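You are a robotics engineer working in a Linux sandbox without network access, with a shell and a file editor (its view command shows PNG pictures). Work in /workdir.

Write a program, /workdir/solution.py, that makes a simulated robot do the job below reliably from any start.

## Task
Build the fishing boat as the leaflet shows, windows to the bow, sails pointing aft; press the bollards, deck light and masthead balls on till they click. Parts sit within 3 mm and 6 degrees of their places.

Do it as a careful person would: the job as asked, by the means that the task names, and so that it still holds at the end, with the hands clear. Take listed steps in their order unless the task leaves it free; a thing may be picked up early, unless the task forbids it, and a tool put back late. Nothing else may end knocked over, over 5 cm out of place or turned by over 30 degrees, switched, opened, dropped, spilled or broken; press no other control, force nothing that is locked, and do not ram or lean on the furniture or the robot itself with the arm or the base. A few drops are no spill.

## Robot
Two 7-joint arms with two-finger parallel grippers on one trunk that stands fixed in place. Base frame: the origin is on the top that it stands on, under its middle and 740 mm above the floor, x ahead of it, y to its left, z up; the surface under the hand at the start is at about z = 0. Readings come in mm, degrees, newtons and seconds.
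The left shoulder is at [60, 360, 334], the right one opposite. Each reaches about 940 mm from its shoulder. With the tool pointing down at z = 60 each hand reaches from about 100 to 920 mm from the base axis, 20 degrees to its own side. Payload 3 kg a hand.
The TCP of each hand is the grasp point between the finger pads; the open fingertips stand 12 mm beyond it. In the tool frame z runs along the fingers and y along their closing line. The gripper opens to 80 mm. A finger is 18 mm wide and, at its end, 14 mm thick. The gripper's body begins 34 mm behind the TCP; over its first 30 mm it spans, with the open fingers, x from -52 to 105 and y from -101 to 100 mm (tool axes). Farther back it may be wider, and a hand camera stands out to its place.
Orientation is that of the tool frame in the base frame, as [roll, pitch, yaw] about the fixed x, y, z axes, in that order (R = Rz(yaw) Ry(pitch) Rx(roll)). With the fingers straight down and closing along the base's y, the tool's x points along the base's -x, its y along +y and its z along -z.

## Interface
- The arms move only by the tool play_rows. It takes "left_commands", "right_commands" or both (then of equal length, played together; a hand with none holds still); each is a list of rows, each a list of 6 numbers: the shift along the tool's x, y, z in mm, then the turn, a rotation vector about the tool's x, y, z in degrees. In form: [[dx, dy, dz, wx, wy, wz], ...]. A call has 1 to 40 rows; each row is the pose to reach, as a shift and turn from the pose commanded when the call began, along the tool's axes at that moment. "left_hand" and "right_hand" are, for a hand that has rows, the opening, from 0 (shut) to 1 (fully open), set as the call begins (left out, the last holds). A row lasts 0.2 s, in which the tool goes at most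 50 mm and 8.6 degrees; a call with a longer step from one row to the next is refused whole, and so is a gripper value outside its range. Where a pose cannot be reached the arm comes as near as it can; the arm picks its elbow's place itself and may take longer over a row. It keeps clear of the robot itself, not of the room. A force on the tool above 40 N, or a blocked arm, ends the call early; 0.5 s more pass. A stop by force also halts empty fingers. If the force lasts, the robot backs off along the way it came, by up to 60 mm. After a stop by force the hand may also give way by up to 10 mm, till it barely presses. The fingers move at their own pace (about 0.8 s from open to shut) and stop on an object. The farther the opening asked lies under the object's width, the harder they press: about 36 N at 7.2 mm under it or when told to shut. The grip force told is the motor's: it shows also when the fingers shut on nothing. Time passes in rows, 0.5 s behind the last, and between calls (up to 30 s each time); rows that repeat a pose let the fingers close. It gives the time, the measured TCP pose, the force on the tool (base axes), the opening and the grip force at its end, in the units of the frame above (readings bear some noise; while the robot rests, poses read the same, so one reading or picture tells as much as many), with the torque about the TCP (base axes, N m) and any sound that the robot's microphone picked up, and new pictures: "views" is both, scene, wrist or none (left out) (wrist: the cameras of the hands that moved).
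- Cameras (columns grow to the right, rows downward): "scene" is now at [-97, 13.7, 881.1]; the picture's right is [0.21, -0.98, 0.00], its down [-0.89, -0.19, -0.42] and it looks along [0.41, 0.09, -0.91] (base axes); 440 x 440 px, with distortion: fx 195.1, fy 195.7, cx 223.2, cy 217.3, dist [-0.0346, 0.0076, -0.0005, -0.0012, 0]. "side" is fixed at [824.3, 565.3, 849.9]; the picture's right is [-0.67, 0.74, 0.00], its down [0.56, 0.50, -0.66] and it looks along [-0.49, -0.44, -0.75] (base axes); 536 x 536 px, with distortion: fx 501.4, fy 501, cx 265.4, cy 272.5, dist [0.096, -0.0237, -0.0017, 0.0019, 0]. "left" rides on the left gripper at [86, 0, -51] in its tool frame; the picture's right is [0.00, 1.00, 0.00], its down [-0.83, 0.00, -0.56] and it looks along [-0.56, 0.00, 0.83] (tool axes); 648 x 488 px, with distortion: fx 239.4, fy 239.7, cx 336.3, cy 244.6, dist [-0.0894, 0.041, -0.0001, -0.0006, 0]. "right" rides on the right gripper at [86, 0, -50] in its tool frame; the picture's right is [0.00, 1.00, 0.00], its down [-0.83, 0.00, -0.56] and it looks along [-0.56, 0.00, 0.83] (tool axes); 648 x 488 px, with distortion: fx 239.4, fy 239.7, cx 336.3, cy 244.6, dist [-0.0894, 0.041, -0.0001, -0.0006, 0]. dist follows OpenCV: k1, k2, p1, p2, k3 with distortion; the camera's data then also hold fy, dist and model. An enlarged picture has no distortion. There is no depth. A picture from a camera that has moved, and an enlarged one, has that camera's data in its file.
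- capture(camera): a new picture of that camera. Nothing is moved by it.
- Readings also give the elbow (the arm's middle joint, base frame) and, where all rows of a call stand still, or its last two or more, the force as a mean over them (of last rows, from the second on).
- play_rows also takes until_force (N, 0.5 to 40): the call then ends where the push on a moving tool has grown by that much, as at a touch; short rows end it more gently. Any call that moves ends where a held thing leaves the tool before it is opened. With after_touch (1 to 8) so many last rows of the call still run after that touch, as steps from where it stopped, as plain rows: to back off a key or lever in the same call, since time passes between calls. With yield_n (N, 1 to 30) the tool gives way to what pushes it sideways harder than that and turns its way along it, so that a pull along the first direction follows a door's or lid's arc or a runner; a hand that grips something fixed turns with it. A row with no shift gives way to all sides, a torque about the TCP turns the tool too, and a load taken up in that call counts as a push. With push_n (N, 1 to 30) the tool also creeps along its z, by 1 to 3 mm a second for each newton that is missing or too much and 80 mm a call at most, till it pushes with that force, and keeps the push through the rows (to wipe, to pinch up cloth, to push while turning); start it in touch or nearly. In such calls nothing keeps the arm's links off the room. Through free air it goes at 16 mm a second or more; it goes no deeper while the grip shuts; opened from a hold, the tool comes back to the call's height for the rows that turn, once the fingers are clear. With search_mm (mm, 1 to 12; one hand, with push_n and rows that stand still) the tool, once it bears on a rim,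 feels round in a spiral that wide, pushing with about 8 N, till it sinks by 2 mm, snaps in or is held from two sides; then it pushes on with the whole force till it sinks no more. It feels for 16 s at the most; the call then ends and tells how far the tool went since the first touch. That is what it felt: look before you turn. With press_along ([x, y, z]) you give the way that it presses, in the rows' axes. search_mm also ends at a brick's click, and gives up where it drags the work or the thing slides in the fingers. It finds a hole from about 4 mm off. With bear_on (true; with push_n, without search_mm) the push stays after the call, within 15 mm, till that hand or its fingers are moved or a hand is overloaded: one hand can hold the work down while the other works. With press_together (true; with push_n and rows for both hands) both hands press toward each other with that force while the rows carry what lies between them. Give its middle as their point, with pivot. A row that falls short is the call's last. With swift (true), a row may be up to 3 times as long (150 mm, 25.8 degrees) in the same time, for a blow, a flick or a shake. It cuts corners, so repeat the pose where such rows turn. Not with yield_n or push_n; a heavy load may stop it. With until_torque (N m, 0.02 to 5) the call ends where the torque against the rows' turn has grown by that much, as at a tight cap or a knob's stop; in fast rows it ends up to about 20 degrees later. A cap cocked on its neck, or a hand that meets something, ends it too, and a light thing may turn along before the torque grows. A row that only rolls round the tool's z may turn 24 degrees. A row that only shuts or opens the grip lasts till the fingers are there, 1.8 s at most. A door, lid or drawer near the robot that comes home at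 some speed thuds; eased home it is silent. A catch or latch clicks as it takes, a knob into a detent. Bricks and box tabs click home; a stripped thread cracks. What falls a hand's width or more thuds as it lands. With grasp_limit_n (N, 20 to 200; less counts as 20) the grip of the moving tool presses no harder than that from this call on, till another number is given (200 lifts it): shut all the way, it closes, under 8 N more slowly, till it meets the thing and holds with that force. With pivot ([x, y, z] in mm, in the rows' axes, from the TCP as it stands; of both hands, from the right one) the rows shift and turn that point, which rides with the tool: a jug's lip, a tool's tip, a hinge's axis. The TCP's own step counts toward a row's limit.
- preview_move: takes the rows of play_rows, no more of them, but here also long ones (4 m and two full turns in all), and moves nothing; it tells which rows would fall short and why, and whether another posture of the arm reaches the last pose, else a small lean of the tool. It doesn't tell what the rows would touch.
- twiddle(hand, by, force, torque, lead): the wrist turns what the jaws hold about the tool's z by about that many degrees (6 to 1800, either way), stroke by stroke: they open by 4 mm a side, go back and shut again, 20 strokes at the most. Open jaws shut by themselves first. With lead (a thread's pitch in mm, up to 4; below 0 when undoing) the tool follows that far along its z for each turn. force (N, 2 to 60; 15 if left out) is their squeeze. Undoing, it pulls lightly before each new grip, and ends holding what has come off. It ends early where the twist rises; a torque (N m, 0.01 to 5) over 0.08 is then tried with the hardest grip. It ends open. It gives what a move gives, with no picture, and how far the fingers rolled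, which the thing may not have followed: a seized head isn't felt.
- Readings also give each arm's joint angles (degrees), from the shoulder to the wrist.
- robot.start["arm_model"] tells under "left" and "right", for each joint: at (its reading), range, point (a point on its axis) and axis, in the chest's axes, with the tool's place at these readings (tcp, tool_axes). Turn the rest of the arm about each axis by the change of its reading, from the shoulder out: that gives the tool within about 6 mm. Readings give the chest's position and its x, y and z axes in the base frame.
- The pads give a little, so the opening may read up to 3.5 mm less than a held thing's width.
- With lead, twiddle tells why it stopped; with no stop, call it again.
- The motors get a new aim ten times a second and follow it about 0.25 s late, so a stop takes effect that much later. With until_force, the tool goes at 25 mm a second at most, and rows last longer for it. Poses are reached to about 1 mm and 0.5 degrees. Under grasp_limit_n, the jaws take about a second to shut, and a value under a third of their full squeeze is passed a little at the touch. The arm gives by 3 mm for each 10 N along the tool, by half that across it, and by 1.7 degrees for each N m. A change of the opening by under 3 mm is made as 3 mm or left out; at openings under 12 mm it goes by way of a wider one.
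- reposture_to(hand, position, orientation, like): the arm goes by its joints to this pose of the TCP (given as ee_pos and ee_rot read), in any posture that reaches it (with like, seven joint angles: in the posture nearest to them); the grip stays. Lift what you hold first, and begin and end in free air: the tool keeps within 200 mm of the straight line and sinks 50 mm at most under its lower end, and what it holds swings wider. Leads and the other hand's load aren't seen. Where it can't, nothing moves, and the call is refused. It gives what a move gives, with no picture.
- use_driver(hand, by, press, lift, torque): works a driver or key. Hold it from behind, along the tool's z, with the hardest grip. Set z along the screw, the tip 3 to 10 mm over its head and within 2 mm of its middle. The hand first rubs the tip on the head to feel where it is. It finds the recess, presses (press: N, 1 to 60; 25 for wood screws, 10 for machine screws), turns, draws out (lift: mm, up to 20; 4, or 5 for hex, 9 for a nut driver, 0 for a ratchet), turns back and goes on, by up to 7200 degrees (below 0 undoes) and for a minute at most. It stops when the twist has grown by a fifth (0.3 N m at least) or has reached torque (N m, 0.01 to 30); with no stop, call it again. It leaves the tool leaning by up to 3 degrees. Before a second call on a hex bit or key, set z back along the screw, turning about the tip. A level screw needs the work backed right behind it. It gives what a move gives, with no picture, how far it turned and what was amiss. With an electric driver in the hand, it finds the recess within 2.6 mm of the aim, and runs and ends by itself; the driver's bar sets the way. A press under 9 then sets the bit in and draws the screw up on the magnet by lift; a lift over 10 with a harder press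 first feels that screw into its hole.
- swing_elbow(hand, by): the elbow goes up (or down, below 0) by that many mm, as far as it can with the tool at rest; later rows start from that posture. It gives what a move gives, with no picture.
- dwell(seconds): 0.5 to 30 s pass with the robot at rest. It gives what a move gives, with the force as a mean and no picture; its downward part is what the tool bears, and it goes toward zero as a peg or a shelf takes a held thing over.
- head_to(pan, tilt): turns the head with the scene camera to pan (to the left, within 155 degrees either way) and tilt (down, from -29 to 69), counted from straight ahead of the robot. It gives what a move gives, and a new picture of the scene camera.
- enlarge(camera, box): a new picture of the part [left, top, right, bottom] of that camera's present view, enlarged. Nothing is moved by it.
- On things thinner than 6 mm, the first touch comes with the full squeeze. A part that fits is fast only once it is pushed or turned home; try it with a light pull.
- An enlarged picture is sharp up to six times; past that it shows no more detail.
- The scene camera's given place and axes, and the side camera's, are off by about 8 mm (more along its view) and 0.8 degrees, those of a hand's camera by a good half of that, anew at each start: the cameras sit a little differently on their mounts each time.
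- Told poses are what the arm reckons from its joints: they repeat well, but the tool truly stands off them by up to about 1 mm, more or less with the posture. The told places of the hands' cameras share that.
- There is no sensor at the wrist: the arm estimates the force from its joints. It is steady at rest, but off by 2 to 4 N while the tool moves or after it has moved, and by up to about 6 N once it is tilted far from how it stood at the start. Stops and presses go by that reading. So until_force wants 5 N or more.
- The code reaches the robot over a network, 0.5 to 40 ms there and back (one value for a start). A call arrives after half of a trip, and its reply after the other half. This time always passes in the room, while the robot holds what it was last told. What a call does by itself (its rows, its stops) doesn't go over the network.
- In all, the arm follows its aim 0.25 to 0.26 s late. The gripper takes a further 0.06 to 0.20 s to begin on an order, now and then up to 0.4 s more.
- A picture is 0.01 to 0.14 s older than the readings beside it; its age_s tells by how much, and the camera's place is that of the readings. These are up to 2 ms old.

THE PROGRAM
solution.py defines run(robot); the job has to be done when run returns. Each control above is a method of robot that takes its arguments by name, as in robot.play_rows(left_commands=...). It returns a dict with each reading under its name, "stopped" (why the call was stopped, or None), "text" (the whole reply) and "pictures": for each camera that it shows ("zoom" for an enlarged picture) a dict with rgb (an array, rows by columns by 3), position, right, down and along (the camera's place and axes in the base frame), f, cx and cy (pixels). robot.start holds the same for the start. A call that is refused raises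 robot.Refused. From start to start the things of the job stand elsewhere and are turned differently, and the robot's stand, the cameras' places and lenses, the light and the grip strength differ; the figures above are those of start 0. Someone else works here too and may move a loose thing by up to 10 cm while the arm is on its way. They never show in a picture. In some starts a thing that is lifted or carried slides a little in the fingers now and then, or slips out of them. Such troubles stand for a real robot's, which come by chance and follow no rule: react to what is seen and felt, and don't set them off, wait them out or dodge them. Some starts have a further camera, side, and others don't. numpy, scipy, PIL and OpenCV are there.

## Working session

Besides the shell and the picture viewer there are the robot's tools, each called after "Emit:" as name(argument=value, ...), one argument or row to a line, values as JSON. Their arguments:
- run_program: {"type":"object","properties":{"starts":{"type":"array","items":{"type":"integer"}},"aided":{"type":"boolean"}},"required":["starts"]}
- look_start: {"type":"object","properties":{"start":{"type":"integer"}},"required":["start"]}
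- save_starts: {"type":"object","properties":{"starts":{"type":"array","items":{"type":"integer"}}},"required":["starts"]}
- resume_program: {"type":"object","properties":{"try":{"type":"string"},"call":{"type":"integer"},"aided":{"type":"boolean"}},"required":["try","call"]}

Start 0 reads:
time: 0.0
left_ee_pos: [421.5, 557.6, 345.2]
left_ee_rot: [-180.0, 0.1, -180.0]
left_ft_force: [0.0, 0.0, 0.0]
left_torque: [0.0, 0.0, 0.0]
left_grip_width: 80.0
left_grip_force: 0.0
left_joint angles: [-27.9, -24.4, -0.7, 141.8, -0.3, 62.5, -28.4]
left_elbow: [11.1, 335.0, 655.9]
right_ee_pos: [484.0, 23.9, 331.9]
right_ee_rot: [180.0, 0.0, -180.0]
right_ft_force: [0.0, 0.0, 0.0]
right_torque: [0.0, 0.0, 0.0]
right_grip_width: 80.0
right_grip_force: 0.0
right_joint angles: [37.5, 4.2, 4.7, 113.3, -0.4, 62.5, 42.4]
right_elbow: [139.1, -290.0, 643.0]
chest position: [0.2, -0.0, 334.1]
chest axes: [[1.0, 0.0, 0.0], [0.0, 1.0, 0.0], [0.0, 0.0, 1.0]]
head pan, tilt: [12.3, 65.4]
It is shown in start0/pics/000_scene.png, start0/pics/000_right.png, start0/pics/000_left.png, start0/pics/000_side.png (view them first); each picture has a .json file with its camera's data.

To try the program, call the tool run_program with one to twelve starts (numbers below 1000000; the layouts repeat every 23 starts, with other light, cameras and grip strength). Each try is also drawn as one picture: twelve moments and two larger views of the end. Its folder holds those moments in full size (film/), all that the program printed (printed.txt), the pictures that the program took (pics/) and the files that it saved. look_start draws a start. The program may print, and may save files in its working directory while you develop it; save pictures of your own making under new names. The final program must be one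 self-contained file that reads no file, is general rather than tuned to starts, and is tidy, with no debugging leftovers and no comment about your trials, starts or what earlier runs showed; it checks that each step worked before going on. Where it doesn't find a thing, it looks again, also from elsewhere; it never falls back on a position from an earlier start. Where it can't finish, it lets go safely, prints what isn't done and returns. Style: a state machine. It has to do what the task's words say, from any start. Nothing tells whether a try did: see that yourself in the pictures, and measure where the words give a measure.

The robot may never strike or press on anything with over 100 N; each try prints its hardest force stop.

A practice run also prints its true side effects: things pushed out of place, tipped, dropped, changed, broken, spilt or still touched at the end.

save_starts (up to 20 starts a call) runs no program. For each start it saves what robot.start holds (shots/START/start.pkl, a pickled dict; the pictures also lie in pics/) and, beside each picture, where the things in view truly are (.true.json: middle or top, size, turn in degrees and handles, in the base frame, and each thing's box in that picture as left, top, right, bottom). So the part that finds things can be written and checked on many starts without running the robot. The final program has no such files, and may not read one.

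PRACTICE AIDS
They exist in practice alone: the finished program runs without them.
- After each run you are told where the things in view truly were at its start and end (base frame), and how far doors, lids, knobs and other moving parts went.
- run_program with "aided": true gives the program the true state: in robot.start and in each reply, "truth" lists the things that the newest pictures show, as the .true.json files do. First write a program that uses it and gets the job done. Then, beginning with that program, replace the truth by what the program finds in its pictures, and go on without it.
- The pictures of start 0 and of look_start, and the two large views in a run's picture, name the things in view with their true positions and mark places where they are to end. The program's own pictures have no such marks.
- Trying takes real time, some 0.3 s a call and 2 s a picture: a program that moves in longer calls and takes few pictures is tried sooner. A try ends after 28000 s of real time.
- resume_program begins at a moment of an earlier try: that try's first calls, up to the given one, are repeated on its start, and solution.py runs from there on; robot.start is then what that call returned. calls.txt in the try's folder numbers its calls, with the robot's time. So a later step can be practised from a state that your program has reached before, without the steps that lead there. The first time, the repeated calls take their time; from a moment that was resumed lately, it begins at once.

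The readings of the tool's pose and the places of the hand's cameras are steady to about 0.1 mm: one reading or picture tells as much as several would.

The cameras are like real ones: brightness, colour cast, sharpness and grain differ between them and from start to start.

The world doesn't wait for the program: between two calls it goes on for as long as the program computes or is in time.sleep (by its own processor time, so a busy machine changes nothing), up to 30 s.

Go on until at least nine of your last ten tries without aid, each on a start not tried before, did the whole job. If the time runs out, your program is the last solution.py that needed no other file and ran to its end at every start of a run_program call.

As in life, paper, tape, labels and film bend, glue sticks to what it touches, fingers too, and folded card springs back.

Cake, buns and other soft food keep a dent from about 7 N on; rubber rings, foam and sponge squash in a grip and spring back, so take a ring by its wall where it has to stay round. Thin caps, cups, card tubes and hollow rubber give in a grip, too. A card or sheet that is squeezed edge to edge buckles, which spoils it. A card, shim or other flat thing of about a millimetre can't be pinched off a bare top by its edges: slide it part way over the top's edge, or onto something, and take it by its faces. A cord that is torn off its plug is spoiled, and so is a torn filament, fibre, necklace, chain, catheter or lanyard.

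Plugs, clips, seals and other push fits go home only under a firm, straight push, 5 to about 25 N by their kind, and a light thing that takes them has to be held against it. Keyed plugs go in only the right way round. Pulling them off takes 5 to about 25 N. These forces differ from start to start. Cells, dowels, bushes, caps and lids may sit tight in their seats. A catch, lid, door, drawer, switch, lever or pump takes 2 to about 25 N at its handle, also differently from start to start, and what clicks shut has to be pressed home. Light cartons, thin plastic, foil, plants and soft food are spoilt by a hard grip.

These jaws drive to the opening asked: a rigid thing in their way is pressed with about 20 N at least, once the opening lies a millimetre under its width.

```bash
cd /workdir; ls -laR . | head -60; nproc; free -g; python3 -c "import cv2, numpy, scipy; print(cv2.__version__, numpy.__version__, scipy.__version__)"
```

```text
.:
total 16
drwxr-xr-x  4 agent agent 4096 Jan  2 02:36 .
drwxr-xr-x 22 root  root  4096 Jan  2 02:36 ..
drwxr-xr-x  2 agent agent 4096 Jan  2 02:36 pics
drwxr-xr-x  3 agent agent 4096 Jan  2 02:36 start0

./pics:
total 8
drwxr-xr-x 2 agent agent 4096 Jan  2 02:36 .
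drwxr-xr-x 4 agent agent 4096 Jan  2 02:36 ..

./start0:
total 12
drwxr-xr-x 3 agent agent 4096 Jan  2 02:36 .
drwxr-xr-x 4 agent agent 4096 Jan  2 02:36 ..
drwxr-xr-x 2 agent agent 4096 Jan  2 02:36 pics

./start0/pics:
total 1616
drwxr-xr-x 2 agent agent   4096 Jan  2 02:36 .
drwxr-xr-x 3 agent agent   4096 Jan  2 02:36 ..
-rw-r--r-- 1 agent agent    269 Jan  1  1970 000_left.json
-rw-r--r-- 1 agent agent 408078 Jan  1  1970 000_left.png
-rw-r--r-- 1 agent agent    270 Jan  1  1970 000_right.json
-rw-r--r-- 1 agent agent 436080 Jan  1  1970 000_right.png
-rw-r--r-- 1 agent agent    272 Jan  1  1970 000_scene.json
-rw-r--r-- 1 agent agent 279167 Jan  1  1970 000_scene.png
-rw-r--r-- 1 agent agent    272 Jan  1  1970 000_side.json
-rw-r--r-- 1 agent agent 498546 Jan  1  1970 000_side.png
2
               total        used        free      shared  buff/cache   available
Mem:               3           0           3           0           0           3
Swap:              0           0           0
4.12.0 2.3.5 1.16.1
```

View /workdir/start0/pics/000_scene.png

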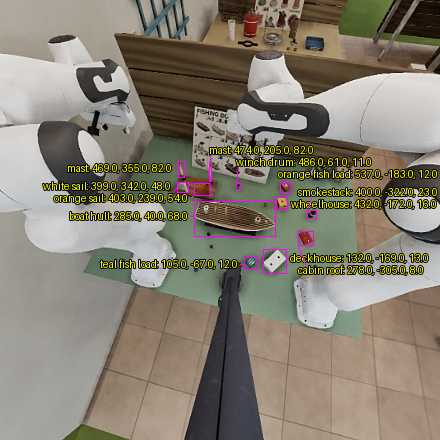

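View /workdir/start0/pics/000_right.png

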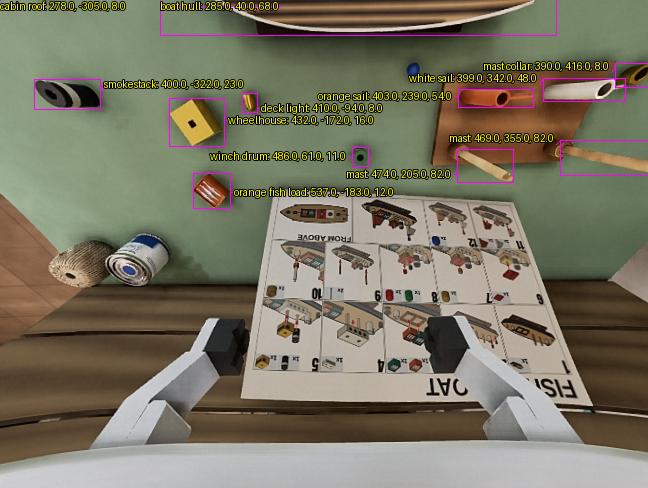

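View /workdir/start0/pics/000_left.png

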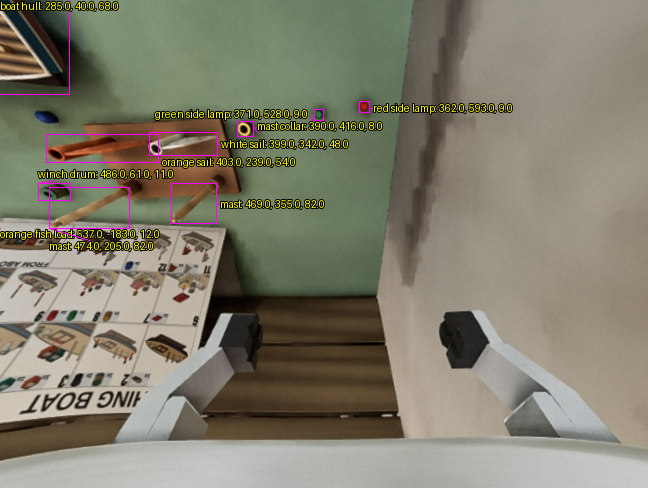

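View /workdir/start0/pics/000_side.png

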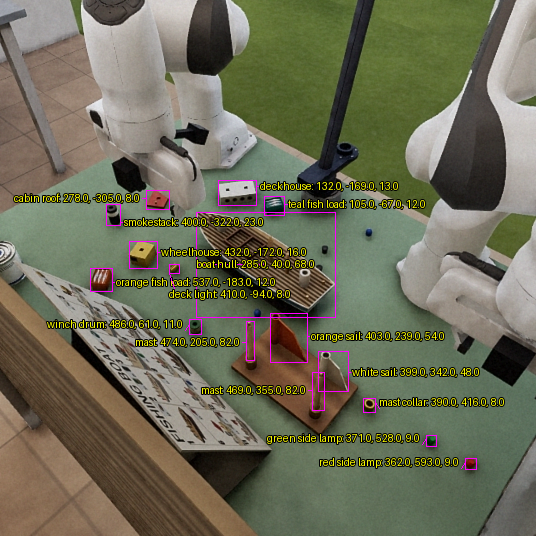

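Emit:
save_starts(
  starts=[0,1,2,3,4,5,6,7,8,9,10,11],
)

```text
shots/0: start.pkl, pics/000_scene.true.json, pics/000_right.true.json, pics/000_left.true.json, pics/000_side.true.json
shots/1: start.pkl, pics/000_scene.true.json, pics/000_right.true.json, pics/000_left.true.json, pics/000_side.true.json
shots/2: start.pkl, pics/000_scene.true.json, pics/000_right.true.json, pics/000_left.true.json, pics/000_side.true.json
shots/3: start.pkl, pics/000_scene.true.json, pics/000_right.true.json, pics/000_left.true.json, pics/000_side.true.json
shots/4: start.pkl, pics/000_scene.true.json, pics/000_right.true.json, pics/000_left.true.json, pics/000_side.true.json
shots/5: start.pkl, pics/000_scene.true.json, pics/000_right.true.json, pics/000_left.true.json, pics/000_side.true.json
shots/6: start.pkl, pics/000_scene.true.json, pics/000_right.true.json, pics/000_left.true.json, pics/000_side.true.json
shots/7: start.pkl, pics/000_scene.true.json, pics/000_right.true.json, pics/000_left.true.json, pics/000_side.true.json
shots/8: start.pkl, pics/000_scene.true.json, pics/000_right.true.json, pics/000_left.true.json, pics/000_side.true.json
shots/9: start.pkl, pics/000_scene.true.json, pics/000_right.true.json, pics/000_left.true.json, pics/000_side.true.json
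shots/10: start.pkl, pics/000_scene.true.json, pics/000_right.true.json, pics/000_left.true.json, pics/000_side.true.json
shots/11: start.pkl, pics/000_scene.true.json, pics/000_right.true.json, pics/000_left.true.json, pics/000_side.true.json
```

```bash
cd /workdir; cat start0/pics/*.json
```

```text
{"position": [332.7, 556.2, 396.4], "right": [-0.0009, 1.0, 0.0008], "down": [0.826, 0.0004, 0.5636], "along": [0.5636, 0.0011, -0.826], "f": 239.4, "cx": 336.3, "cy": 244.6, "fy": 239.7, "dist": [-0.0894, 0.041, -0.0001, -0.0006, 0], "model": "radial", "age_s": 0.048}{"position": [397.6, 23.2, 382.4], "right": [-0.0007, 1.0, -0.0003], "down": [0.8268, 0.0007, 0.5626], "along": [0.5626, 0.0003, -0.8268], "f": 239.4, "cx": 336.3, "cy": 244.6, "fy": 239.7, "dist": [-0.0894, 0.041, -0.0001, -0.0006, 0], "model": "radial", "age_s": 0.03}{"position": [-97.0, 13.7, 881.1], "right": [0.2132, -0.977, 0.0], "down": [-0.8886, -0.194, -0.4157], "along": [0.4061, 0.0886, -0.9095], "f": 195.1, "cx": 223.2, "cy": 217.3, "fy": 195.7, "dist": [-0.0346, 0.0076, -0.0005, -0.0012, 0], "model": "radial", "age_s": 0.022}{"position": [824.3, 565.3, 849.9], "right": [-0.6686, 0.7436, 0.0], "down": [0.5612, 0.5046, -0.656], "along": [-0.4878, -0.4386, -0.7547], "f": 501.4, "cx": 265.4, "cy": 272.5, "fy": 501.0, "dist": [0.096, -0.0237, -0.0017, 0.0019, 0], "model": "radial", "age_s": 0.033}
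```

```bash
cd /workdir; ls -R shots/0; for f in shots/0/pics/*.true.json; do echo $f; cat $f; echo; done; python3 -c "
import pickle
d=pickle.load(open('shots/0/start.pkl','rb'))
for k,v in d.items():
    if k=='pictures':
        for c,p in v.items(): print(c,{a:(b.shape if hasattr(b,'shape') else b) for a,b in p.items()})
    else: print(k, repr(v))
"
```

```text
shots/0:
pics
start.pkl

shots/0/pics:
000_left.json
000_left.png
000_left.true.json
000_right.json
000_right.png
000_right.true.json
000_scene.json
000_scene.png
000_scene.true.json
000_side.json
000_side.png
000_side.true.json
shots/0/pics/000_left.true.json
{"time_s": 0.0, "things": [{"name": "boat hull", "centre": [285.0, 40.0, 68.0], "size": [365.0, 115.0, 136.0], "yaw": -90.0, "tilt": 0, "foot_top_z": [0.0, 136.0], "box": [-180, -144, 69, 94]}, {"name": "deckhouse", "centre": [132.0, -169.0, 13.0], "size": [90.0, 54.0, 26.0], "yaw": -37.0, "tilt": 0, "foot_top_z": [0.0, 26.0]}, {"name": "wheelhouse", "centre": [432.0, -172.0, 16.0], "size": [40.0, 46.0, 32.0], "yaw": -67.0, "tilt": 0, "foot_top_z": [0.0, 32.0]}, {"name": "cabin roof", "centre": [278.0, -305.0, 8.0], "size": [46.0, 58.0, 15.0], "yaw": -59.0, "tilt": 0, "foot_top_z": [0.0, 15.0]}, {"name": "red side lamp", "centre": [362.0, 593.0, 9.0], "size": [13.0, 13.0, 17.0], "yaw": -5.0, "tilt": 0, "foot_top_z": [0.0, 17.0], "box": [359, 101, 369, 112]}, {"name": "green side lamp", "centre": [371.0, 528.0, 9.0], "size": [13.0, 13.0, 17.0], "yaw": -174.0, "tilt": 0, "foot_top_z": [0.0, 17.0], "box": [314, 109, 323, 120]}, {"name": "smokestack", "centre": [400.0, -322.0, 23.0], "size": [25.0, 25.0, 46.0], "yaw": 97.0, "tilt": 0, "foot_top_z": [0.0, 46.0]}, {"name": "teal fish load", "centre": [105.0, -67.0, 12.0], "size": [32.0, 44.0, 24.0], "yaw":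 -122.0, "tilt": 0, "foot_top_z": [0.0, 24.0]}, {"name": "orange fish load", "centre": [537.0, -183.0, 12.0], "size": [32.0, 44.0, 24.0], "yaw": 130.0, "tilt": 0, "foot_top_z": [0.0, 24.0], "box": [-72, 214, -64, 227]}, {"name": "winch drum", "centre": [486.0, 61.0, 11.0], "size": [22.0, 22.0, 22.0], "yaw": 165.0, "tilt": 0, "foot_top_z": [0.0, 22.0], "box": [38, 183, 70, 200]}, {"name": "mast", "centre": [474.0, 205.0, 82.0], "size": [10.0, 10.0, 140.0], "yaw": -88.0, "tilt": 0, "foot_top_z": [12.0, 152.0], "box": [49, 187, 129, 228]}, {"name": "orange sail", "centre": [403.0, 239.0, 54.0], "size": [86.0, 16.0, 85.0], "yaw": -88.0, "tilt": 1, "foot_top_z": [11.0, 97.0], "box": [46, 134, 158, 162]}, {"name": "mast", "centre": [469.0, 355.0, 82.0], "size": [10.0, 10.0, 140.0], "yaw": -88.0, "tilt": 0, "foot_top_z": [12.0, 152.0], "box": [171, 183, 216, 223]}, {"name": "white sail", "centre": [399.0, 342.0, 48.0], "size": [64.0, 16.0, 72.0], "yaw": -88.0, "tilt": 1, "foot_top_z": [11.0, 84.0], "box": [149, 132, 217, 155]}, {"name": "mast collar", "centre": [390.0, 416.0, 8.0], "size": [19.0, 19.0, 16.0], "yaw": -80.0, "tilt": 0, "foot_top_z": [0.0, 16.0], "box": [237, 121, 253, 136]}, {"name": "deck light", "centre": [410.0, -94.0, 8.0], "size": [16.0, 16.0, 20.0], "yaw": 17.0, "tilt": 90, "foot_top_z": [0.0, 16.0]}]}
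shots/0/pics/000_right.true.json
{"time_s": 0.0, "things": [{"name": "boat hull", "centre": [285.0, 40.0, 68.0], "size": [365.0, 115.0, 136.0], "yaw": -90.0, "tilt": 0, "foot_top_z": [0.0, 136.0], "box": [160, -51, 556, 35]}, {"name": "deckhouse", "centre": [132.0, -169.0, 13.0], "size": [90.0, 54.0, 26.0], "yaw": -37.0, "tilt": 0, "foot_top_z": [0.0, 26.0]}, {"name": "wheelhouse", "centre": [432.0, -172.0, 16.0], "size": [40.0, 46.0, 32.0], "yaw": -67.0, "tilt": 0, "foot_top_z": [0.0, 32.0], "box": [169, 98, 224, 146]}, {"name": "cabin roof", "centre": [278.0, -305.0, 8.0], "size": [46.0, 58.0, 15.0], "yaw": -59.0, "tilt": 0, "foot_top_z": [0.0, 15.0], "box": [-76, -106, 61, -1]}, {"name": "red side lamp", "centre": [362.0, 593.0, 9.0], "size": [13.0, 13.0, 17.0], "yaw": -5.0, "tilt": 0, "foot_top_z": [0.0, 17.0]}, {"name": "green side lamp", "centre": [371.0, 528.0, 9.0], "size": [13.0, 13.0, 17.0], "yaw": -174.0, "tilt": 0, "foot_top_z": [0.0, 17.0]}, {"name": "smokestack", "centre": [400.0, -322.0, 23.0], "size": [25.0, 25.0, 46.0], "yaw": 97.0, "tilt": 0, "foot_top_z": [0.0, 46.0], "box": [34, 79, 100, 109]}, {"name": "teal fish load", "centre": [105.0, -67.0, 12.0], "size": [32.0, 44.0, 24.0], "yaw": -122.0, "tilt": 0, "foot_top_z": [0.0, 24.0]}, {"name": "orange fish load", "centre": [537.0, -183.0, 12.0], "size": [32.0, 44.0, 24.0], "yaw": 130.0, "tilt": 0, "foot_top_z": [0.0, 24.0], "box": [193, 173, 230, 208]}, {"name": "winch drum", "centre": [486.0, 61.0, 11.0], "size": [22.0, 22.0, 22.0], "yaw": 165.0, "tilt": 0, "foot_top_z": [0.0, 22.0], "box": [352, 147, 368, 166]}, {"name": "mast", "centre": [474.0, 205.0, 82.0], "size": [10.0, 10.0, 140.0], "yaw": -88.0, "tilt": 0, "foot_top_z": [12.0, 152.0], "box": [457, 149, 513, 182]}, {"name": "orange sail", "centre":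 [403.0, 239.0, 54.0], "size": [86.0, 16.0, 85.0], "yaw": -88.0, "tilt": 1, "foot_top_z": [11.0, 97.0], "box": [458, 89, 533, 107]}, {"name": "mast", "centre": [469.0, 355.0, 82.0], "size": [10.0, 10.0, 140.0], "yaw": -88.0, "tilt": 0, "foot_top_z": [12.0, 152.0], "box": [560, 140, 676, 175]}, {"name": "white sail", "centre": [399.0, 342.0, 48.0], "size": [64.0, 16.0, 72.0], "yaw": -88.0, "tilt": 1, "foot_top_z": [11.0, 84.0], "box": [543, 78, 625, 101]}, {"name": "mast collar", "centre": [390.0, 416.0, 8.0], "size": [19.0, 19.0, 16.0], "yaw": -80.0, "tilt": 0, "foot_top_z": [0.0, 16.0], "box": [615, 63, 655, 87]}, {"name": "deck light", "centre": [410.0, -94.0, 8.0], "size": [16.0, 16.0, 20.0], "yaw": 17.0, "tilt": 90, "foot_top_z": [0.0, 16.0], "box": [242, 93, 257, 112]}]}
shots/0/pics/000_scene.true.json
{"time_s": 0.0, "things": [{"name": "boat hull", "centre": [285.0, 40.0, 68.0], "size": [365.0, 115.0, 136.0], "yaw": -90.0, "tilt": 0, "foot_top_z": [0.0, 136.0], "box": [194, 201, 275, 236]}, {"name": "deckhouse", "centre": [132.0, -169.0, 13.0], "size": [90.0, 54.0, 26.0], "yaw": -37.0, "tilt": 0, "foot_top_z": [0.0, 26.0], "box": [263, 249, 286, 273]}, {"name": "wheelhouse", "centre": [432.0, -172.0, 16.0], "size": [40.0, 46.0, 32.0], "yaw": -67.0, "tilt": 0, "foot_top_z": [0.0, 32.0], "box": [276, 197, 287, 209]}, {"name": "cabin roof", "centre": [278.0, -305.0, 8.0], "size": [46.0, 58.0, 15.0], "yaw": -59.0, "tilt": 0, "foot_top_z": [0.0, 15.0], "box": [298, 231, 313, 245]}, {"name": "red side lamp", "centre": [362.0, 593.0, 9.0], "size": [13.0, 13.0, 17.0], "yaw": -5.0, "tilt": 0, "foot_top_z": [0.0, 17.0]}, {"name": "green side lamp", "centre": [371.0, 528.0, 9.0], "size": [13.0, 13.0, 17.0], "yaw": -174.0, "tilt": 0, "foot_top_z": [0.0, 17.0]}, {"name": "smokestack",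 "centre": [400.0, -322.0, 23.0], "size": [25.0, 25.0, 46.0], "yaw": 97.0, "tilt": 0, "foot_top_z": [0.0, 46.0], "box": [307, 210, 316, 218]}, {"name": "teal fish load", "centre": [105.0, -67.0, 12.0], "size": [32.0, 44.0, 24.0], "yaw": -122.0, "tilt": 0, "foot_top_z": [0.0, 24.0], "box": [244, 256, 257, 269]}, {"name": "orange fish load", "centre": [537.0, -183.0, 12.0], "size": [32.0, 44.0, 24.0], "yaw": 130.0, "tilt": 0, "foot_top_z": [0.0, 24.0], "box": [280, 182, 291, 192]}, {"name": "winch drum", "centre": [486.0, 61.0, 11.0], "size": [22.0, 22.0, 22.0], "yaw": 165.0, "tilt": 0, "foot_top_z": [0.0, 22.0], "box": [236, 183, 240, 189]}, {"name": "mast", "centre": [474.0, 205.0, 82.0], "size": [10.0, 10.0, 140.0], "yaw": -88.0, "tilt": 0, "foot_top_z": [12.0, 152.0], "box": [209, 166, 211, 181]}, {"name": "orange sail", "centre": [403.0, 239.0, 54.0], "size": [86.0, 16.0, 85.0], "yaw": -88.0, "tilt": 1, "foot_top_z": [11.0, 97.0], "box": [194, 183, 210, 195]}, {"name": "mast", "centre": [469.0, 355.0, 82.0], "size": [10.0, 10.0, 140.0], "yaw": -88.0, "tilt": 0, "foot_top_z": [12.0, 152.0], "box": [178, 161, 184, 177]}, {"name": "white sail", "centre": [399.0, 342.0, 48.0], "size": [64.0, 16.0, 72.0], "yaw": -88.0, "tilt": 1, "foot_top_z": [11.0, 84.0], "box": [177, 182, 188, 192]}, {"name": "mast collar", "centre": [390.0, 416.0, 8.0], "size": [19.0, 19.0, 16.0], "yaw": -80.0, "tilt": 0, "foot_top_z": [0.0, 16.0]}, {"name": "deck light", "centre": [410.0, -94.0, 8.0], "size": [16.0, 16.0, 20.0], "yaw": 17.0, "tilt": 90, "foot_top_z": [0.0, 16.0]}]}
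shots/0/pics/000_side.true.json
{"time_s": 0.0, "things": [{"name": "boat hull", "centre": [285.0, 40.0, 68.0], "size": [365.0, 115.0, 136.0], "yaw": -90.0, "tilt": 0, "foot_top_z": [0.0, 136.0], "box": [196, 212, 335, 317]}, {"name": "deckhouse", "centre": [132.0, -169.0, 13.0], "size": [90.0, 54.0, 26.0], "yaw": -37.0, "tilt": 0, "foot_top_z": [0.0, 26.0], "box": [218, 180, 256, 205]}, {"name": "wheelhouse", "centre": [432.0, -172.0, 16.0], "size": [40.0, 46.0, 32.0], "yaw": -67.0, "tilt": 0, "foot_top_z": [0.0, 32.0], "box": [129, 241, 157, 268]}, {"name": "cabin roof", "centre": [278.0, -305.0, 8.0], "size": [46.0, 58.0, 15.0], "yaw": -59.0, "tilt": 0, "foot_top_z": [0.0, 15.0], "box": [146, 190, 169, 209]}, {"name": "red side lamp", "centre": [362.0, 593.0, 9.0], "size": [13.0, 13.0, 17.0], "yaw": -5.0, "tilt": 0, "foot_top_z": [0.0, 17.0], "box": [465, 458, 476, 469]}, {"name": "green side lamp", "centre": [371.0, 528.0, 9.0], "size": [13.0, 13.0, 17.0], "yaw": -174.0, "tilt": 0, "foot_top_z": [0.0, 17.0], "box": [426, 435, 436, 446]}, {"name": "smokestack", "centre": [400.0, -322.0, 23.0], "size": [25.0, 25.0, 46.0], "yaw": 97.0, "tilt": 0, "foot_top_z": [0.0, 46.0], "box": [106, 204, 120, 225]}, {"name": "teal fish load", "centre": [105.0, -67.0, 12.0], "size": [32.0, 44.0, 24.0], "yaw": -122.0, "tilt": 0, "foot_top_z": [0.0, 24.0], "box": [264, 196, 284, 215]}, {"name": "orange fish load", "centre": [537.0, -183.0, 12.0], "size": [32.0, 44.0, 24.0], "yaw": 130.0, "tilt": 0, "foot_top_z": [0.0, 24.0], "box": [90, 268, 112, 291]}, {"name": "winch drum", "centre": [486.0, 61.0, 11.0], "size": [22.0, 22.0, 22.0], "yaw": 165.0, "tilt": 0, "foot_top_z": [0.0, 22.0], "box": [189, 319, 201, 334]}, {"name": "mast", "centre": [474.0, 205.0, 82.0], "size": [10.0, 10.0, 140.0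], "yaw": -88.0, "tilt": 0, "foot_top_z": [12.0, 152.0], "box": [246, 321, 254, 360]}, {"name": "orange sail", "centre": [403.0, 239.0, 54.0], "size": [86.0, 16.0, 85.0], "yaw": -88.0, "tilt": 1, "foot_top_z": [11.0, 97.0], "box": [270, 313, 307, 362]}, {"name": "mast", "centre": [469.0, 355.0, 82.0], "size": [10.0, 10.0, 140.0], "yaw": -88.0, "tilt": 0, "foot_top_z": [12.0, 152.0], "box": [312, 372, 324, 410]}, {"name": "white sail", "centre": [399.0, 342.0, 48.0], "size": [64.0, 16.0, 72.0], "yaw": -88.0, "tilt": 1, "foot_top_z": [11.0, 84.0], "box": [318, 351, 348, 391]}, {"name": "mast collar", "centre": [390.0, 416.0, 8.0], "size": [19.0, 19.0, 16.0], "yaw": -80.0, "tilt": 0, "foot_top_z": [0.0, 16.0], "box": [363, 398, 375, 412]}, {"name": "deck light", "centre": [410.0, -94.0, 8.0], "size": [16.0, 16.0, 20.0], "yaw": 17.0, "tilt": 90, "foot_top_z": [0.0, 16.0], "box": [169, 264, 179, 273]}]}
stopped None
text 'time: 0.0\nleft_ee_pos: [421.5, 557.6, 345.2]\nleft_ee_rot: [-180.0, 0.1, -180.0]\nleft_ft_force: [0.0, 0.0, 0.0]\nleft_torque: [0.0, 0.0, 0.0]\nleft_grip_width: 80.0\nleft_grip_force: 0.0\nleft_joint angles: [-27.9, -24.4, -0.7, 141.8, -0.3, 62.5, -28.4]\nleft_elbow: [11.1, 335.0, 655.9]\nright_ee_pos: [484.0, 23.9, 331.9]\nright_ee_rot: [180.0, 0.0, -180.0]\nright_ft_force: [0.0, 0.0, 0.0]\nright_torque: [0.0, 0.0, 0.0]\nright_grip_width: 80.0\nright_grip_force: 0.0\nright_joint angles: [37.5, 4.2, 4.7, 113.3, -0.4, 62.5, 42.4]\nright_elbow: [139.1, -290.0, 643.0]\nchest position: [0.2, -0.0, 334.1]\nchest axes: [[1.0, 0.0, 0.0], [0.0, 1.0, 0.0], [0.0, 0.0, 1.0]]\nhead pan, tilt: [12.3, 65.4]'
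time 0.0
left_ee_pos [421.5, 557.6, 345.2]
left_ee_rot [-180.0, 0.1, -180.0]
left_ft_force [0.0, 0.0, 0.0]
left_torque [0.0, 0.0, 0.0]
left_grip_width 80.0
left_grip_force 0.0
left_joint angles [-27.9, -24.4, -0.7, 141.8, -0.3, 62.5, -28.4]
left_elbow [11.1, 335.0, 655.9]
right_ee_pos [484.0, 23.9, 331.9]
right_ee_rot [180.0, 0.0, -180.0]
right_ft_force [0.0, 0.0, 0.0]
right_torque [0.0, 0.0, 0.0]
right_grip_width 80.0
right_grip_force 0.0
right_joint angles [37.5, 4.2, 4.7, 113.3, -0.4, 62.5, 42.4]
right_elbow [139.1, -290.0, 643.0]
chest position [0.2, -0.0, 334.1]
chest axes [[1.0, 0.0, 0.0], [0.0, 1.0, 0.0], [0.0, 0.0, 1.0]]
head pan, tilt [12.3, 65.4]
scene {'position': (3,), 'right': (3,), 'down': (3,), 'along': (3,), 'f': 195.1, 'cx': 223.2, 'cy': 217.3, 'fy': 195.7, 'dist': (5,), 'model': 'radial', 'age_s': 0.022, 'rgb': (440, 440, 3)}
right {'position': (3,), 'right': (3,), 'down': (3,), 'along': (3,), 'f': 239.4, 'cx': 336.3, 'cy': 244.6, 'fy': 239.7, 'dist': (5,), 'model': 'radial', 'age_s': 0.03, 'rgb': (488, 648, 3)}
left {'position': (3,), 'right': (3,), 'down': (3,), 'along': (3,), 'f': 239.4, 'cx': 336.3, 'cy': 244.6, 'fy': 239.7, 'dist': (5,), 'model': 'radial', 'age_s': 0.048, 'rgb': (488, 648, 3)}
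side {'position': (3,), 'right': (3,), 'down': (3,), 'along': (3,), 'f': 501.4, 'cx': 265.4, 'cy': 272.5, 'fy': 501.0, 'dist': (5,), 'model': 'radial', 'age_s': 0.033, 'rgb': (536, 536, 3)}
arm_model {'left': {'at': [-27.95, -24.37, -0.67, 141.83, -0.32, 62.48, -28.36], 'range': [[-164.0, 164.0], [-99.0, 99.0], [-164.0, 164.0], [6.0, 174.0], [-164.0, 164.0], [-33.0, 179.0], [-209.0, 119.0]], 'point': [[60.0, 360.0, 0.0], [60.0, 360.0, 0.0], [-55.2, 298.9, 287.9], [10.7, 335.0, 321.9], [343.7, 515.6, 218.1], [343.7, 515.6, 218.1], [421.2, 557.5, 111.2]], 'axis': [[0.0, 0.0, -1.0], [-0.4687, 0.8834, 0.0], [0.3645, 0.1934, -0.9109], [-0.478, 0.8783, -0.0048], [-0.7805, -0.4222, 0.4611], [-0.4758, 0.8796, 0.0001], [-0.0009, -0.0006, 1.0]], 'slides': [False, False, False, False, False, False, False], 'tcp': [421.3, 557.6, 11.2], 'tool_axes': [[-1.0, -0.0008, -0.0009], [-0.0008, 1.0, 0.0006], [0.0009, 0.0006, -1.0]]}, 'right': {'at': [37.54, 4.24, 4.72, 113.26, -0.38, 62.55, 42.39], 'range': [[-164.0, 164.0], [-99.0, 99.0], [-164.0, 164.0], [6.0, 174.0], [-164.0, 164.0], [-33.0, 179.0], [-209.0, 119.0]], 'point': [[60.0, -360.0, 0.0], [60.0, -360.0, 0.0], [78.5, -345.8, 315.2], [139.4, -290.4, 309.1], [419.4, -35.4, 205.1], [419.4, -35.4, 205.1], [484.3, 24.0, 98.1]], 'axis': [[0.0, 0.0, 1.0], [-0.6093, 0.7929, 0.0], [0.0586, 0.045, 0.9973], [-0.6723, 0.7403, 0.0061], [0.6549, 0.5985, -0.4614], [-0.6745, 0.7382, 0.0002], [-0.0004, -0.0002, -1.0]], 'slides': [False, False, False, False, False, False, False], 'tcp': [484.2, 24.0, -1.9], 'tool_axes': [[-1.0, -0.0005, 0.0004], [-0.0005, 1.0, -0.0002], [-0.0004, -0.0002, -1.0]]}}
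```

```bash
cd /workdir; cat > mont.py <<'E'
import sys, cv2, numpy as np
def mont(files, out, cols=3, scale=1.0):
    ims=[cv2.imread(f) if isinstance(f,str) else f for f in files]
    ims=[cv2.resize(i,None,fx=scale,fy=scale,interpolation=cv2.INTER_AREA if scale<1 else cv2.INTER_CUBIC) if scale!=1 else i for i in ims]
    h=max(i.shape[0] for i in ims); w=max(i.shape[1] for i in ims)
    rows=(len(ims)+cols-1)//cols
    M=np.zeros((rows*h,cols*w,3),np.uint8)
    for k,i in enumerate(ims):
        M[k//cols*h:k//cols*h+i.shape[0],k%cols*w:k%cols*w+i.shape[1]]=i
    cv2.imwrite(out,M)
if __name__=='__main__':
    mont(sys.argv[4:],sys.argv[1],int(sys.argv[2]),float(sys.argv[3]))
E
mkdir -p v; python3 mont.py v/a.png 4 1 $(for i in 0 1 2 3 4 5 6 7 8 9 10 11; do echo shots/$i/pics/000_scene.png; done)
python3 - <<'E'
import json,pickle
for s in range(12):
    t=json.load(open(f'shots/{s}/pics/000_scene.true.json'))
    d=pickle.load(open(f'shots/{s}/start.pkl','rb'))
    print(s, d['left_ee_pos'], d['right_ee_pos'], d['chest position'], list(d['pictures']))
    print('   ', '; '.join(f"{x['name']} {[int(v) for v in x['centre']]} y{x['yaw']:.0f} t{x['tilt']}" for x in t['things']))
E
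```

```text
0 [421.5, 557.6, 345.2] [484.0, 23.9, 331.9] [0.2, -0.0, 334.1] ['scene', 'right', 'left', 'side']
    boat hull [285, 40, 68] y-90 t0; deckhouse [132, -169, 13] y-37 t0; wheelhouse [432, -172, 16] y-67 t0; cabin roof [278, -305, 8] y-59 t0; red side lamp [362, 593, 9] y-5 t0; green side lamp [371, 528, 9] y-174 t0; smokestack [400, -322, 23] y97 t0; teal fish load [105, -67, 12] y-122 t0; orange fish load [537, -183, 12] y130 t0; winch drum [486, 61, 11] y165 t0; mast [474, 205, 82] y-88 t0; orange sail [403, 239, 54] y-88 t1; mast [469, 355, 82] y-88 t0; white sail [399, 342, 48] y-88 t1; mast collar [390, 416, 8] y-80 t0; deck light [410, -94, 8] y17 t90
1 [444.5, 504.0, 370.5] [557.0, -55.0, 356.5] [0.1, -0.0, 334.0] ['scene', 'right', 'left', 'side']
    boat hull [330, 69, 68] y89 t0; deckhouse [82, -149, 13] y102 t0; wheelhouse [243, -348, 16] y153 t0; cabin roof [130, 91, 8] y-104 t0; red side lamp [494, 340, 9] y6 t0; green side lamp [539, 441, 9] y-77 t0; smokestack [441, -44, 23] y-34 t0; teal fish load [455, -293, 12] y68 t0; orange fish load [494, 33, 12] y107 t0; winch drum [374, -221, 11] y99 t0; mast [436, 346, 82] y-89 t0; orange sail [366, 381, 54] y-89 t1; mast [434, 496, 82] y-89 t0; white sail [364, 485, 48] y-89 t1; mast collar [472, 247, 8] y25 t0; deck light [445, -214, 8] y-63 t90
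2 [446.9, 501.4, 347.7] [484.4, 27.1, 367.7] [-0.1, -0.0, 334.1] ['scene', 'right', 'left', 'side']
    boat hull [282, 99, 68] y-88 t0; deckhouse [138, -198, 13] y69 t0; wheelhouse [260, -379, 16] y-7 t0; cabin roof [148, -36, 8] y168 t0; red side lamp [265, 487, 9] y96 t0; green side lamp [289, 374, 9] y-94 t0; smokestack [506, -252, 23] y171 t0; teal fish load [247, -154, 12] y-38 t0; orange fish load [393, -54, 12] y-159 t0; winch drum [414, 94, 11] y-105 t0; mast [430, 359, 82] y-92 t0; orange sail [361, 397, 54] y-92 t1; mast [435, 509, 82] y-92 t0; white sail [365, 501, 48] y-92 t1; mast collar [215, 336, 8] y19 t0; deck light [245, -223, 8] y83 t90
3 [431.4, 515.3, 356.6] [483.9, 30.3, 305.9] [0.0, -0.0, 334.0] ['scene', 'right', 'left', 'side']
    boat hull [288, 55, 68] y-90 t0; deckhouse [217, -316, 13] y109 t0; wheelhouse [456, -49, 16] y26 t0; cabin roof [95, -175, 8] y-119 t0; red side lamp [429, 352, 9] y16 t0; green side lamp [176, 403, 9] y-78 t0; smokestack [450, -247, 23] y58 t0; teal fish load [429, -143, 12] y-3 t0; orange fish load [408, 70, 12] y96 t0; winch drum [278, -207, 11] y-127 t0; mast [363, 430, 82] y-66 t0; orange sail [284, 434, 54] y-66 t1; mast [301, 567, 82] y-66 t0; white sail [242, 528, 48] y-66 t1; mast collar [491, 255, 8] y-74 t0; deck light [81, 43, 8] y-80 t90
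4 [454.5, 302.3, 365.2] [549.1, -109.4, 275.1] [-0.1, -0.2, 333.8] ['scene', 'right', 'left', 'side']
    boat hull [223, 17, 68] y-103 t0; deckhouse [260, -296, 13] y-148 t0; wheelhouse [18, -147, 16] y-131 t0; cabin roof [421, -184, 8] y-1 t0; red side lamp [169, 243, 9] y-1 t0; green side lamp [288, 237, 9] y96 t0; smokestack [374, -10, 23] y39 t0; teal fish load [250, -388, 12] y104 t0; orange fish load [494, -175, 12] y157 t0; winch drum [398, -259, 11] y-18 t0; mast [448, 264, 82] y-94 t0; orange sail [380, 304, 54] y-94 t1; mast [458, 413, 82] y-94 t0; white sail [388, 408, 48] y-94 t1; mast collar [236, 397, 8] y-71 t0; deck light [166, -383, 8] y-143 t90
5 [444.4, 499.1, 377.0] [626.1, -19.7, 323.0] [-0.1, 0.1, 334.3] ['scene', 'right', 'left', 'side']
    boat hull [304, 110, 68] y-93 t0; deckhouse [130, -29, 13] y-3 t0; wheelhouse [405, -197, 16] y-21 t0; cabin roof [419, -394, 8] y33 t0; red side lamp [644, 331, 9] y0 t0; green side lamp [198, 187, 9] y-30 t0; smokestack [506, -307, 23] y29 t0; teal fish load [420, 49, 12] y-123 t0; orange fish load [131, -169, 12] y93 t0; winch drum [148, 84, 11] y167 t0; mast [363, 383, 82] y-94 t0; orange sail [295, 424, 54] y-94 t1; mast [373, 533, 82] y-94 t0; white sail [303, 528, 48] y-94 t1; mast collar [521, 353, 8] y143 t0; deck light [270, -122, 8] y99 t90
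6 [446.3, 434.6, 348.8] [556.5, -59.5, 353.9] [-0.0, 0.0, 334.1] ['scene', 'right', 'left', 'side']
    boat hull [287, 90, 68] y-90 t0; deckhouse [254, -197, 13] y1 t0; wheelhouse [412, -202, 16] y171 t0; cabin roof [46, -187, 8] y-123 t0; red side lamp [456, 266, 9] y133 t0; green side lamp [190, 363, 9] y37 t0; smokestack [461, -358, 23] y-77 t0; teal fish load [151, -91, 12] y-122 t0; orange fish load [479, -227, 12] y-25 t0; winch drum [161, 6, 11] y101 t0; mast [442, 375, 82] y-97 t0; orange sail [377, 419, 54] y-97 t1; mast [460, 524, 82] y-97 t0; white sail [390, 522, 48] y-97 t1; mast collar [298, 448, 8] y40 t0; deck light [259, -399, 8] y-132 t90
7 [458.1, 289.9, 353.4] [632.0, -163.7, 274.5] [-0.1, -0.1, 333.9] ['scene', 'right', 'left', 'side']
    boat hull [285, 40, 68] y-90 t0; deckhouse [150, -214, 13] y20 t0; wheelhouse [97, -18, 16] y168 t0; cabin roof [283, -199, 8] y127 t0; red side lamp [172, 104, 9] y11 t0; green side lamp [156, 272, 9] y-146 t0; smokestack [379, -442, 23] y-139 t0; teal fish load [463, -261, 12] y-27 t0; orange fish load [345, -301, 12] y32 t0; winch drum [287, -291, 11] y-14 t0; mast [316, 334, 82] y-104 t0; orange sail [257, 386, 54] y-104 t1; mast [352, 480, 82] y-104 t0; white sail [282, 487, 48] y-104 t1; mast collar [534, 451, 8] y110 t0; deck light [412, -13, 8] y101 t90
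8 [456.6, 480.6, 376.6] [531.5, 23.2, 321.6] [0.0, -0.0, 334.0] ['scene', 'right', 'left', 'side']
    boat hull [274, 70, 68] y-87 t0; deckhouse [309, -411, 13] y129 t0; wheelhouse [72, -192, 16] y157 t0; cabin roof [477, -67, 8] y-123 t0; red side lamp [498, 372, 9] y109 t0; green side lamp [284, 375, 9] y-95 t0; smokestack [449, -243, 23] y-73 t0; teal fish load [165, 25, 12] y133 t0; orange fish load [476, 117, 12] y156 t0; winch drum [311, -288, 11] y-143 t0; mast [415, 360, 82] y-90 t0; orange sail [345, 396, 54] y-90 t1; mast [415, 510, 82] y-90 t0; white sail [345, 500, 48] y-90 t1; deck light [468, -328, 8] y87 t90; bollard [377, 86, 9] y-150 t0
9 [420.3, 369.7, 341.8] [648.9, -48.7, 303.7] [-0.0, -0.1, 334.0] ['scene', 'right', 'left', 'side']
    boat hull [272, 96, 68] y-88 t0; deckhouse [323, -319, 13] y134 t0; wheelhouse [41, -188, 16] y-138 t0; cabin roof [280, -149, 8] y18 t0; red side lamp [514, 158, 9] y-64 t0; green side lamp [265, 398, 9] y-100 t0; smokestack [375, -156, 23] y108 t0; teal fish load [465, -163, 12] y118 t0; orange fish load [563, -292, 12] y23 t0; winch drum [144, -209, 11] y142 t0; mast [415, 346, 82] y-88 t0; orange sail [343, 379, 54] y-88 t1; mast [408, 496, 82] y-88 t0; white sail [339, 483, 48] y-88 t1; mast collar [171, 358, 8] y-156 t0; deck light [465, 156, 8] y172 t90
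10 [606.7, 162.5, 345.0] [509.4, -305.3, 305.7] [-0.2, 0.1, 334.1] ['scene', 'right', 'left', 'side']
    boat hull [285, -111, 68] y-90 t0; deckhouse [342, -579, 13] y71 t0; wheelhouse [425, -244, 16] y72 t0; cabin roof [90, -233, 8] y14 t0; red side lamp [163, -12, 9] y150 t0; green side lamp [338, 114, 9] y-166 t0; smokestack [375, -425, 23] y-120 t0; teal fish load [407, -23, 12] y40 t0; orange fish load [313, -340, 12] y82 t0; winch drum [426, -314, 11] y84 t0; mast [389, 191, 82] y-77 t0; orange sail [313, 210, 54] y-77 t1; mast [356, 337, 82] y-77 t0; white sail [290, 312, 48] y-77 t1; mast collar [575, 186, 8] y80 t0; deck light [247, -491, 8] y-114 t90
11 [430.0, 516.2, 330.1] [485.1, -6.6, 351.3] [0.2, -0.1, 333.8] ['scene', 'right', 'left', 'side']
    boat hull [258, 48, 68] y-89 t0; deckhouse [443, -336, 13] y-78 t0; wheelhouse [249, -294, 16] y-93 t0; cabin roof [521, -177, 8] y100 t0; red side lamp [390, 169, 9] y-25 t0; green side lamp [391, 92, 9] y151 t0; smokestack [412, -151, 23] y-150 t0; teal fish load [390, -63, 12] y108 t0; orange fish load [355, -172, 12] y10 t0; winch drum [155, -72, 11] y137 t0; mast [338, 399, 82] y-87 t0; orange sail [266, 431, 54] y-87 t1; mast [330, 549, 82] y-87 t0; white sail [260, 535, 48] y-87 t1; mast collar [498, 440, 8] y72 t0; deck light [298, -392, 8] y-27 t90
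```

View /workdir/v/a.png

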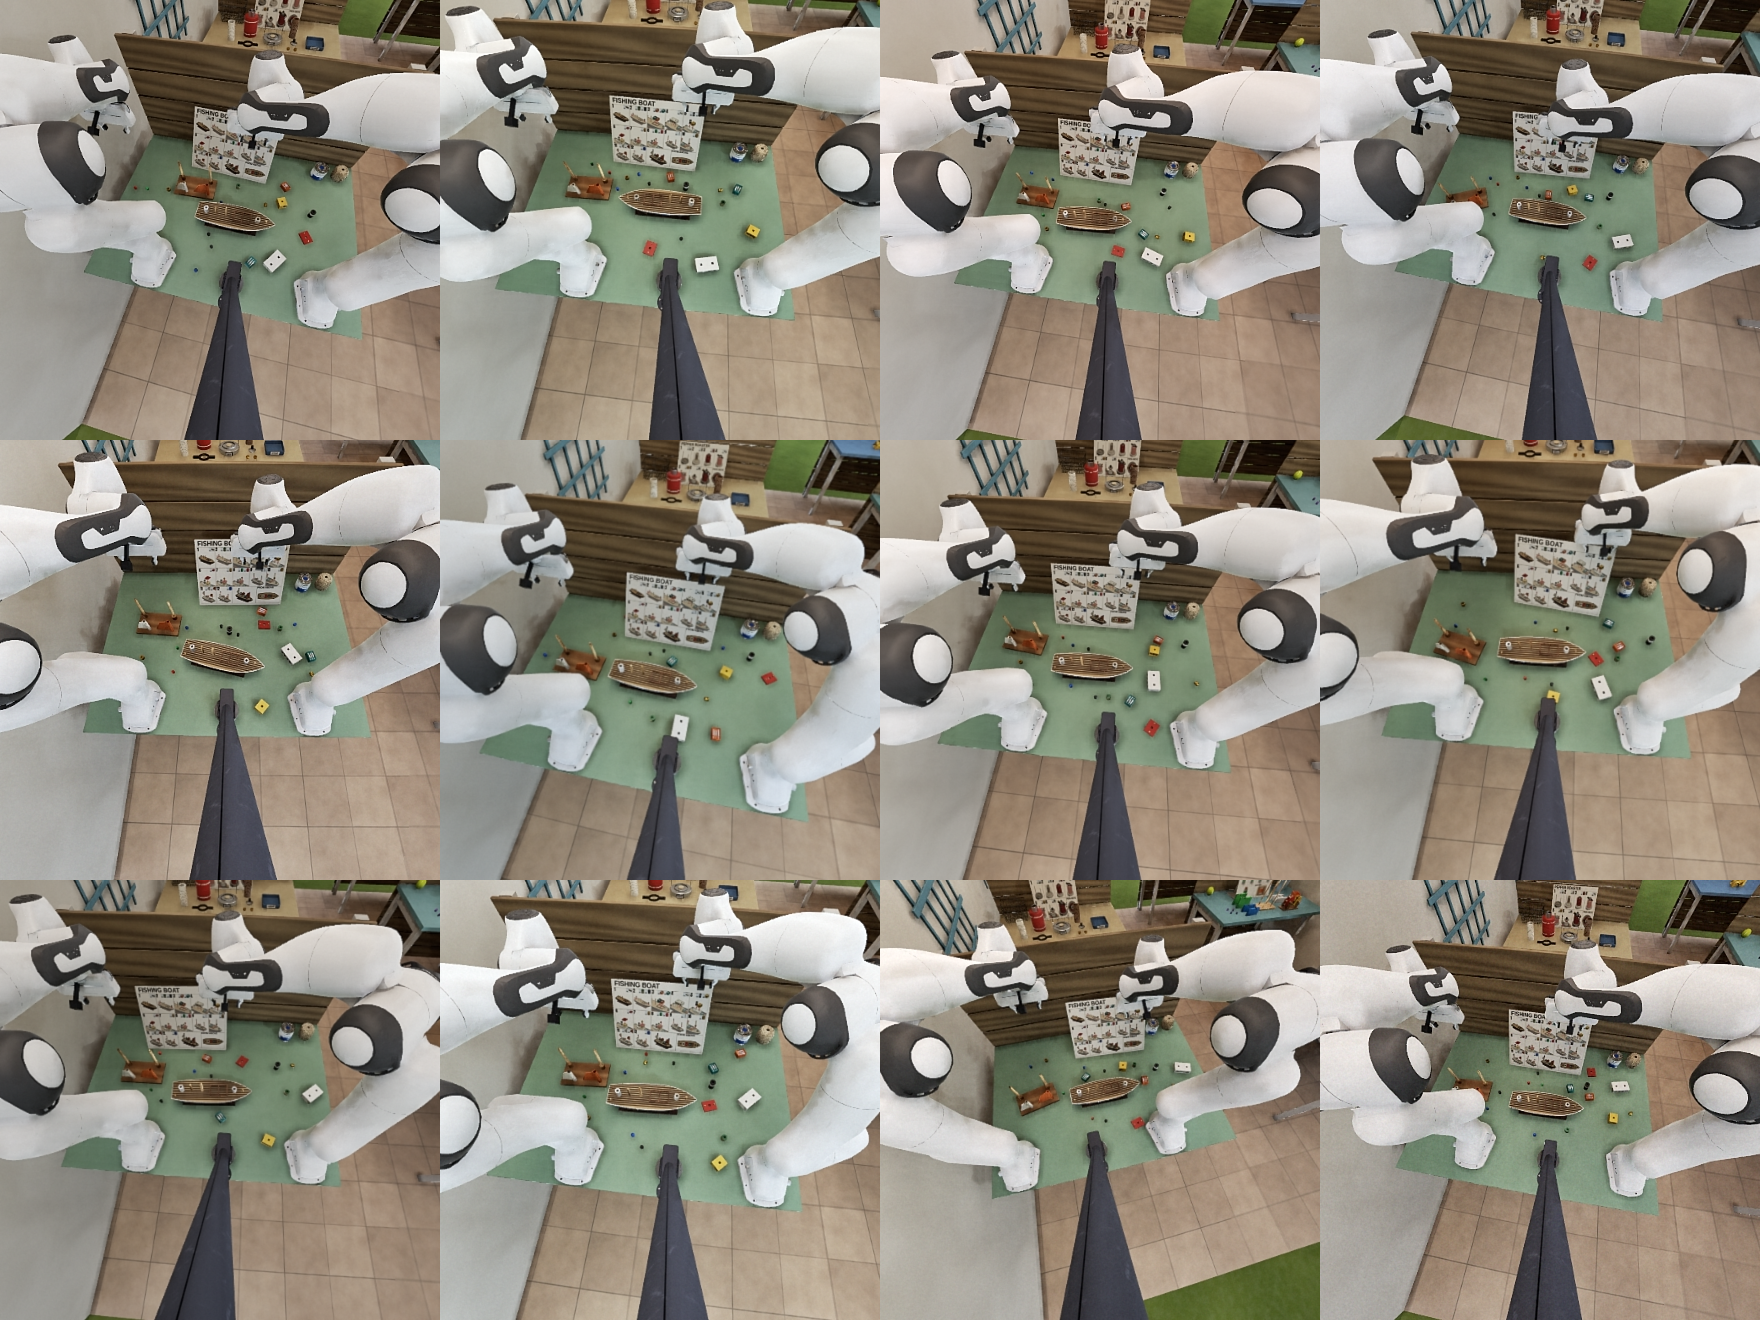

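Emit:
save_starts(
  starts=[12,13,14,15,16,17,18,19,20,21,22,23,24,46],
)

```text
shots/12: start.pkl, pics/000_scene.true.json, pics/000_right.true.json, pics/000_left.true.json, pics/000_side.true.json
shots/13: start.pkl, pics/000_scene.true.json, pics/000_right.true.json, pics/000_left.true.json, pics/000_side.true.json
shots/14: start.pkl, pics/000_scene.true.json, pics/000_right.true.json, pics/000_left.true.json, pics/000_side.true.json
shots/15: start.pkl, pics/000_scene.true.json, pics/000_right.true.json, pics/000_left.true.json, pics/000_side.true.json
shots/16: start.pkl, pics/000_scene.true.json, pics/000_right.true.json, pics/000_left.true.json, pics/000_side.true.json
shots/17: start.pkl, pics/000_scene.true.json, pics/000_right.true.json, pics/000_left.true.json, pics/000_side.true.json
shots/18: start.pkl, pics/000_scene.true.json, pics/000_right.true.json, pics/000_left.true.json, pics/000_side.true.json
shots/19: start.pkl, pics/000_scene.true.json, pics/000_right.true.json, pics/000_left.true.json, pics/000_side.true.json
shots/20: start.pkl, pics/000_scene.true.json, pics/000_right.true.json, pics/000_left.true.json, pics/000_side.true.json
shots/21: start.pkl, pics/000_scene.true.json, pics/000_right.true.json, pics/000_left.true.json, pics/000_side.true.json
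shots/22: start.pkl, pics/000_scene.true.json, pics/000_right.true.json, pics/000_left.true.json, pics/000_side.true.json
shots/23: start.pkl, pics/000_scene.true.json, pics/000_right.true.json, pics/000_left.true.json, pics/000_side.true.json
shots/24: start.pkl, pics/000_scene.true.json, pics/000_right.true.json, pics/000_left.true.json, pics/000_side.true.json
shots/46: start.pkl, pics/000_scene.true.json, pics/000_right.true.json, pics/000_left.true.json, pics/000_side.true.json
```

```bash
cd /workdir; cat > solution.py <<'E'
import numpy as np, cv2
from scipy.spatial.transform import Rotation as Rot
def save(name, pic):
    cv2.imwrite(name+'.png', pic['rgb'][:,:,::-1])
def run(robot):
    print(dir(robot))
    r=robot.enlarge(camera='right', box=[230,190,600,410])
    print(r['text']); print({k:v for k,v in r['pictures']['zoom'].items() if k!='rgb'}, r['pictures']['zoom']['rgb'].shape)
    r=robot.play_rows(right_commands=[[20*i,20*i,0,0,0,0] for i in range(1,6)], views='wrist')
    print(r['text'])
    print(r.keys())
    for x0 in (140,260,380):
        for y0 in (220,310,400):
            r=robot.enlarge(camera='right', box=[x0,y0,x0+140,min(y0+105,488)])
E
```

```text
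(no output)
```

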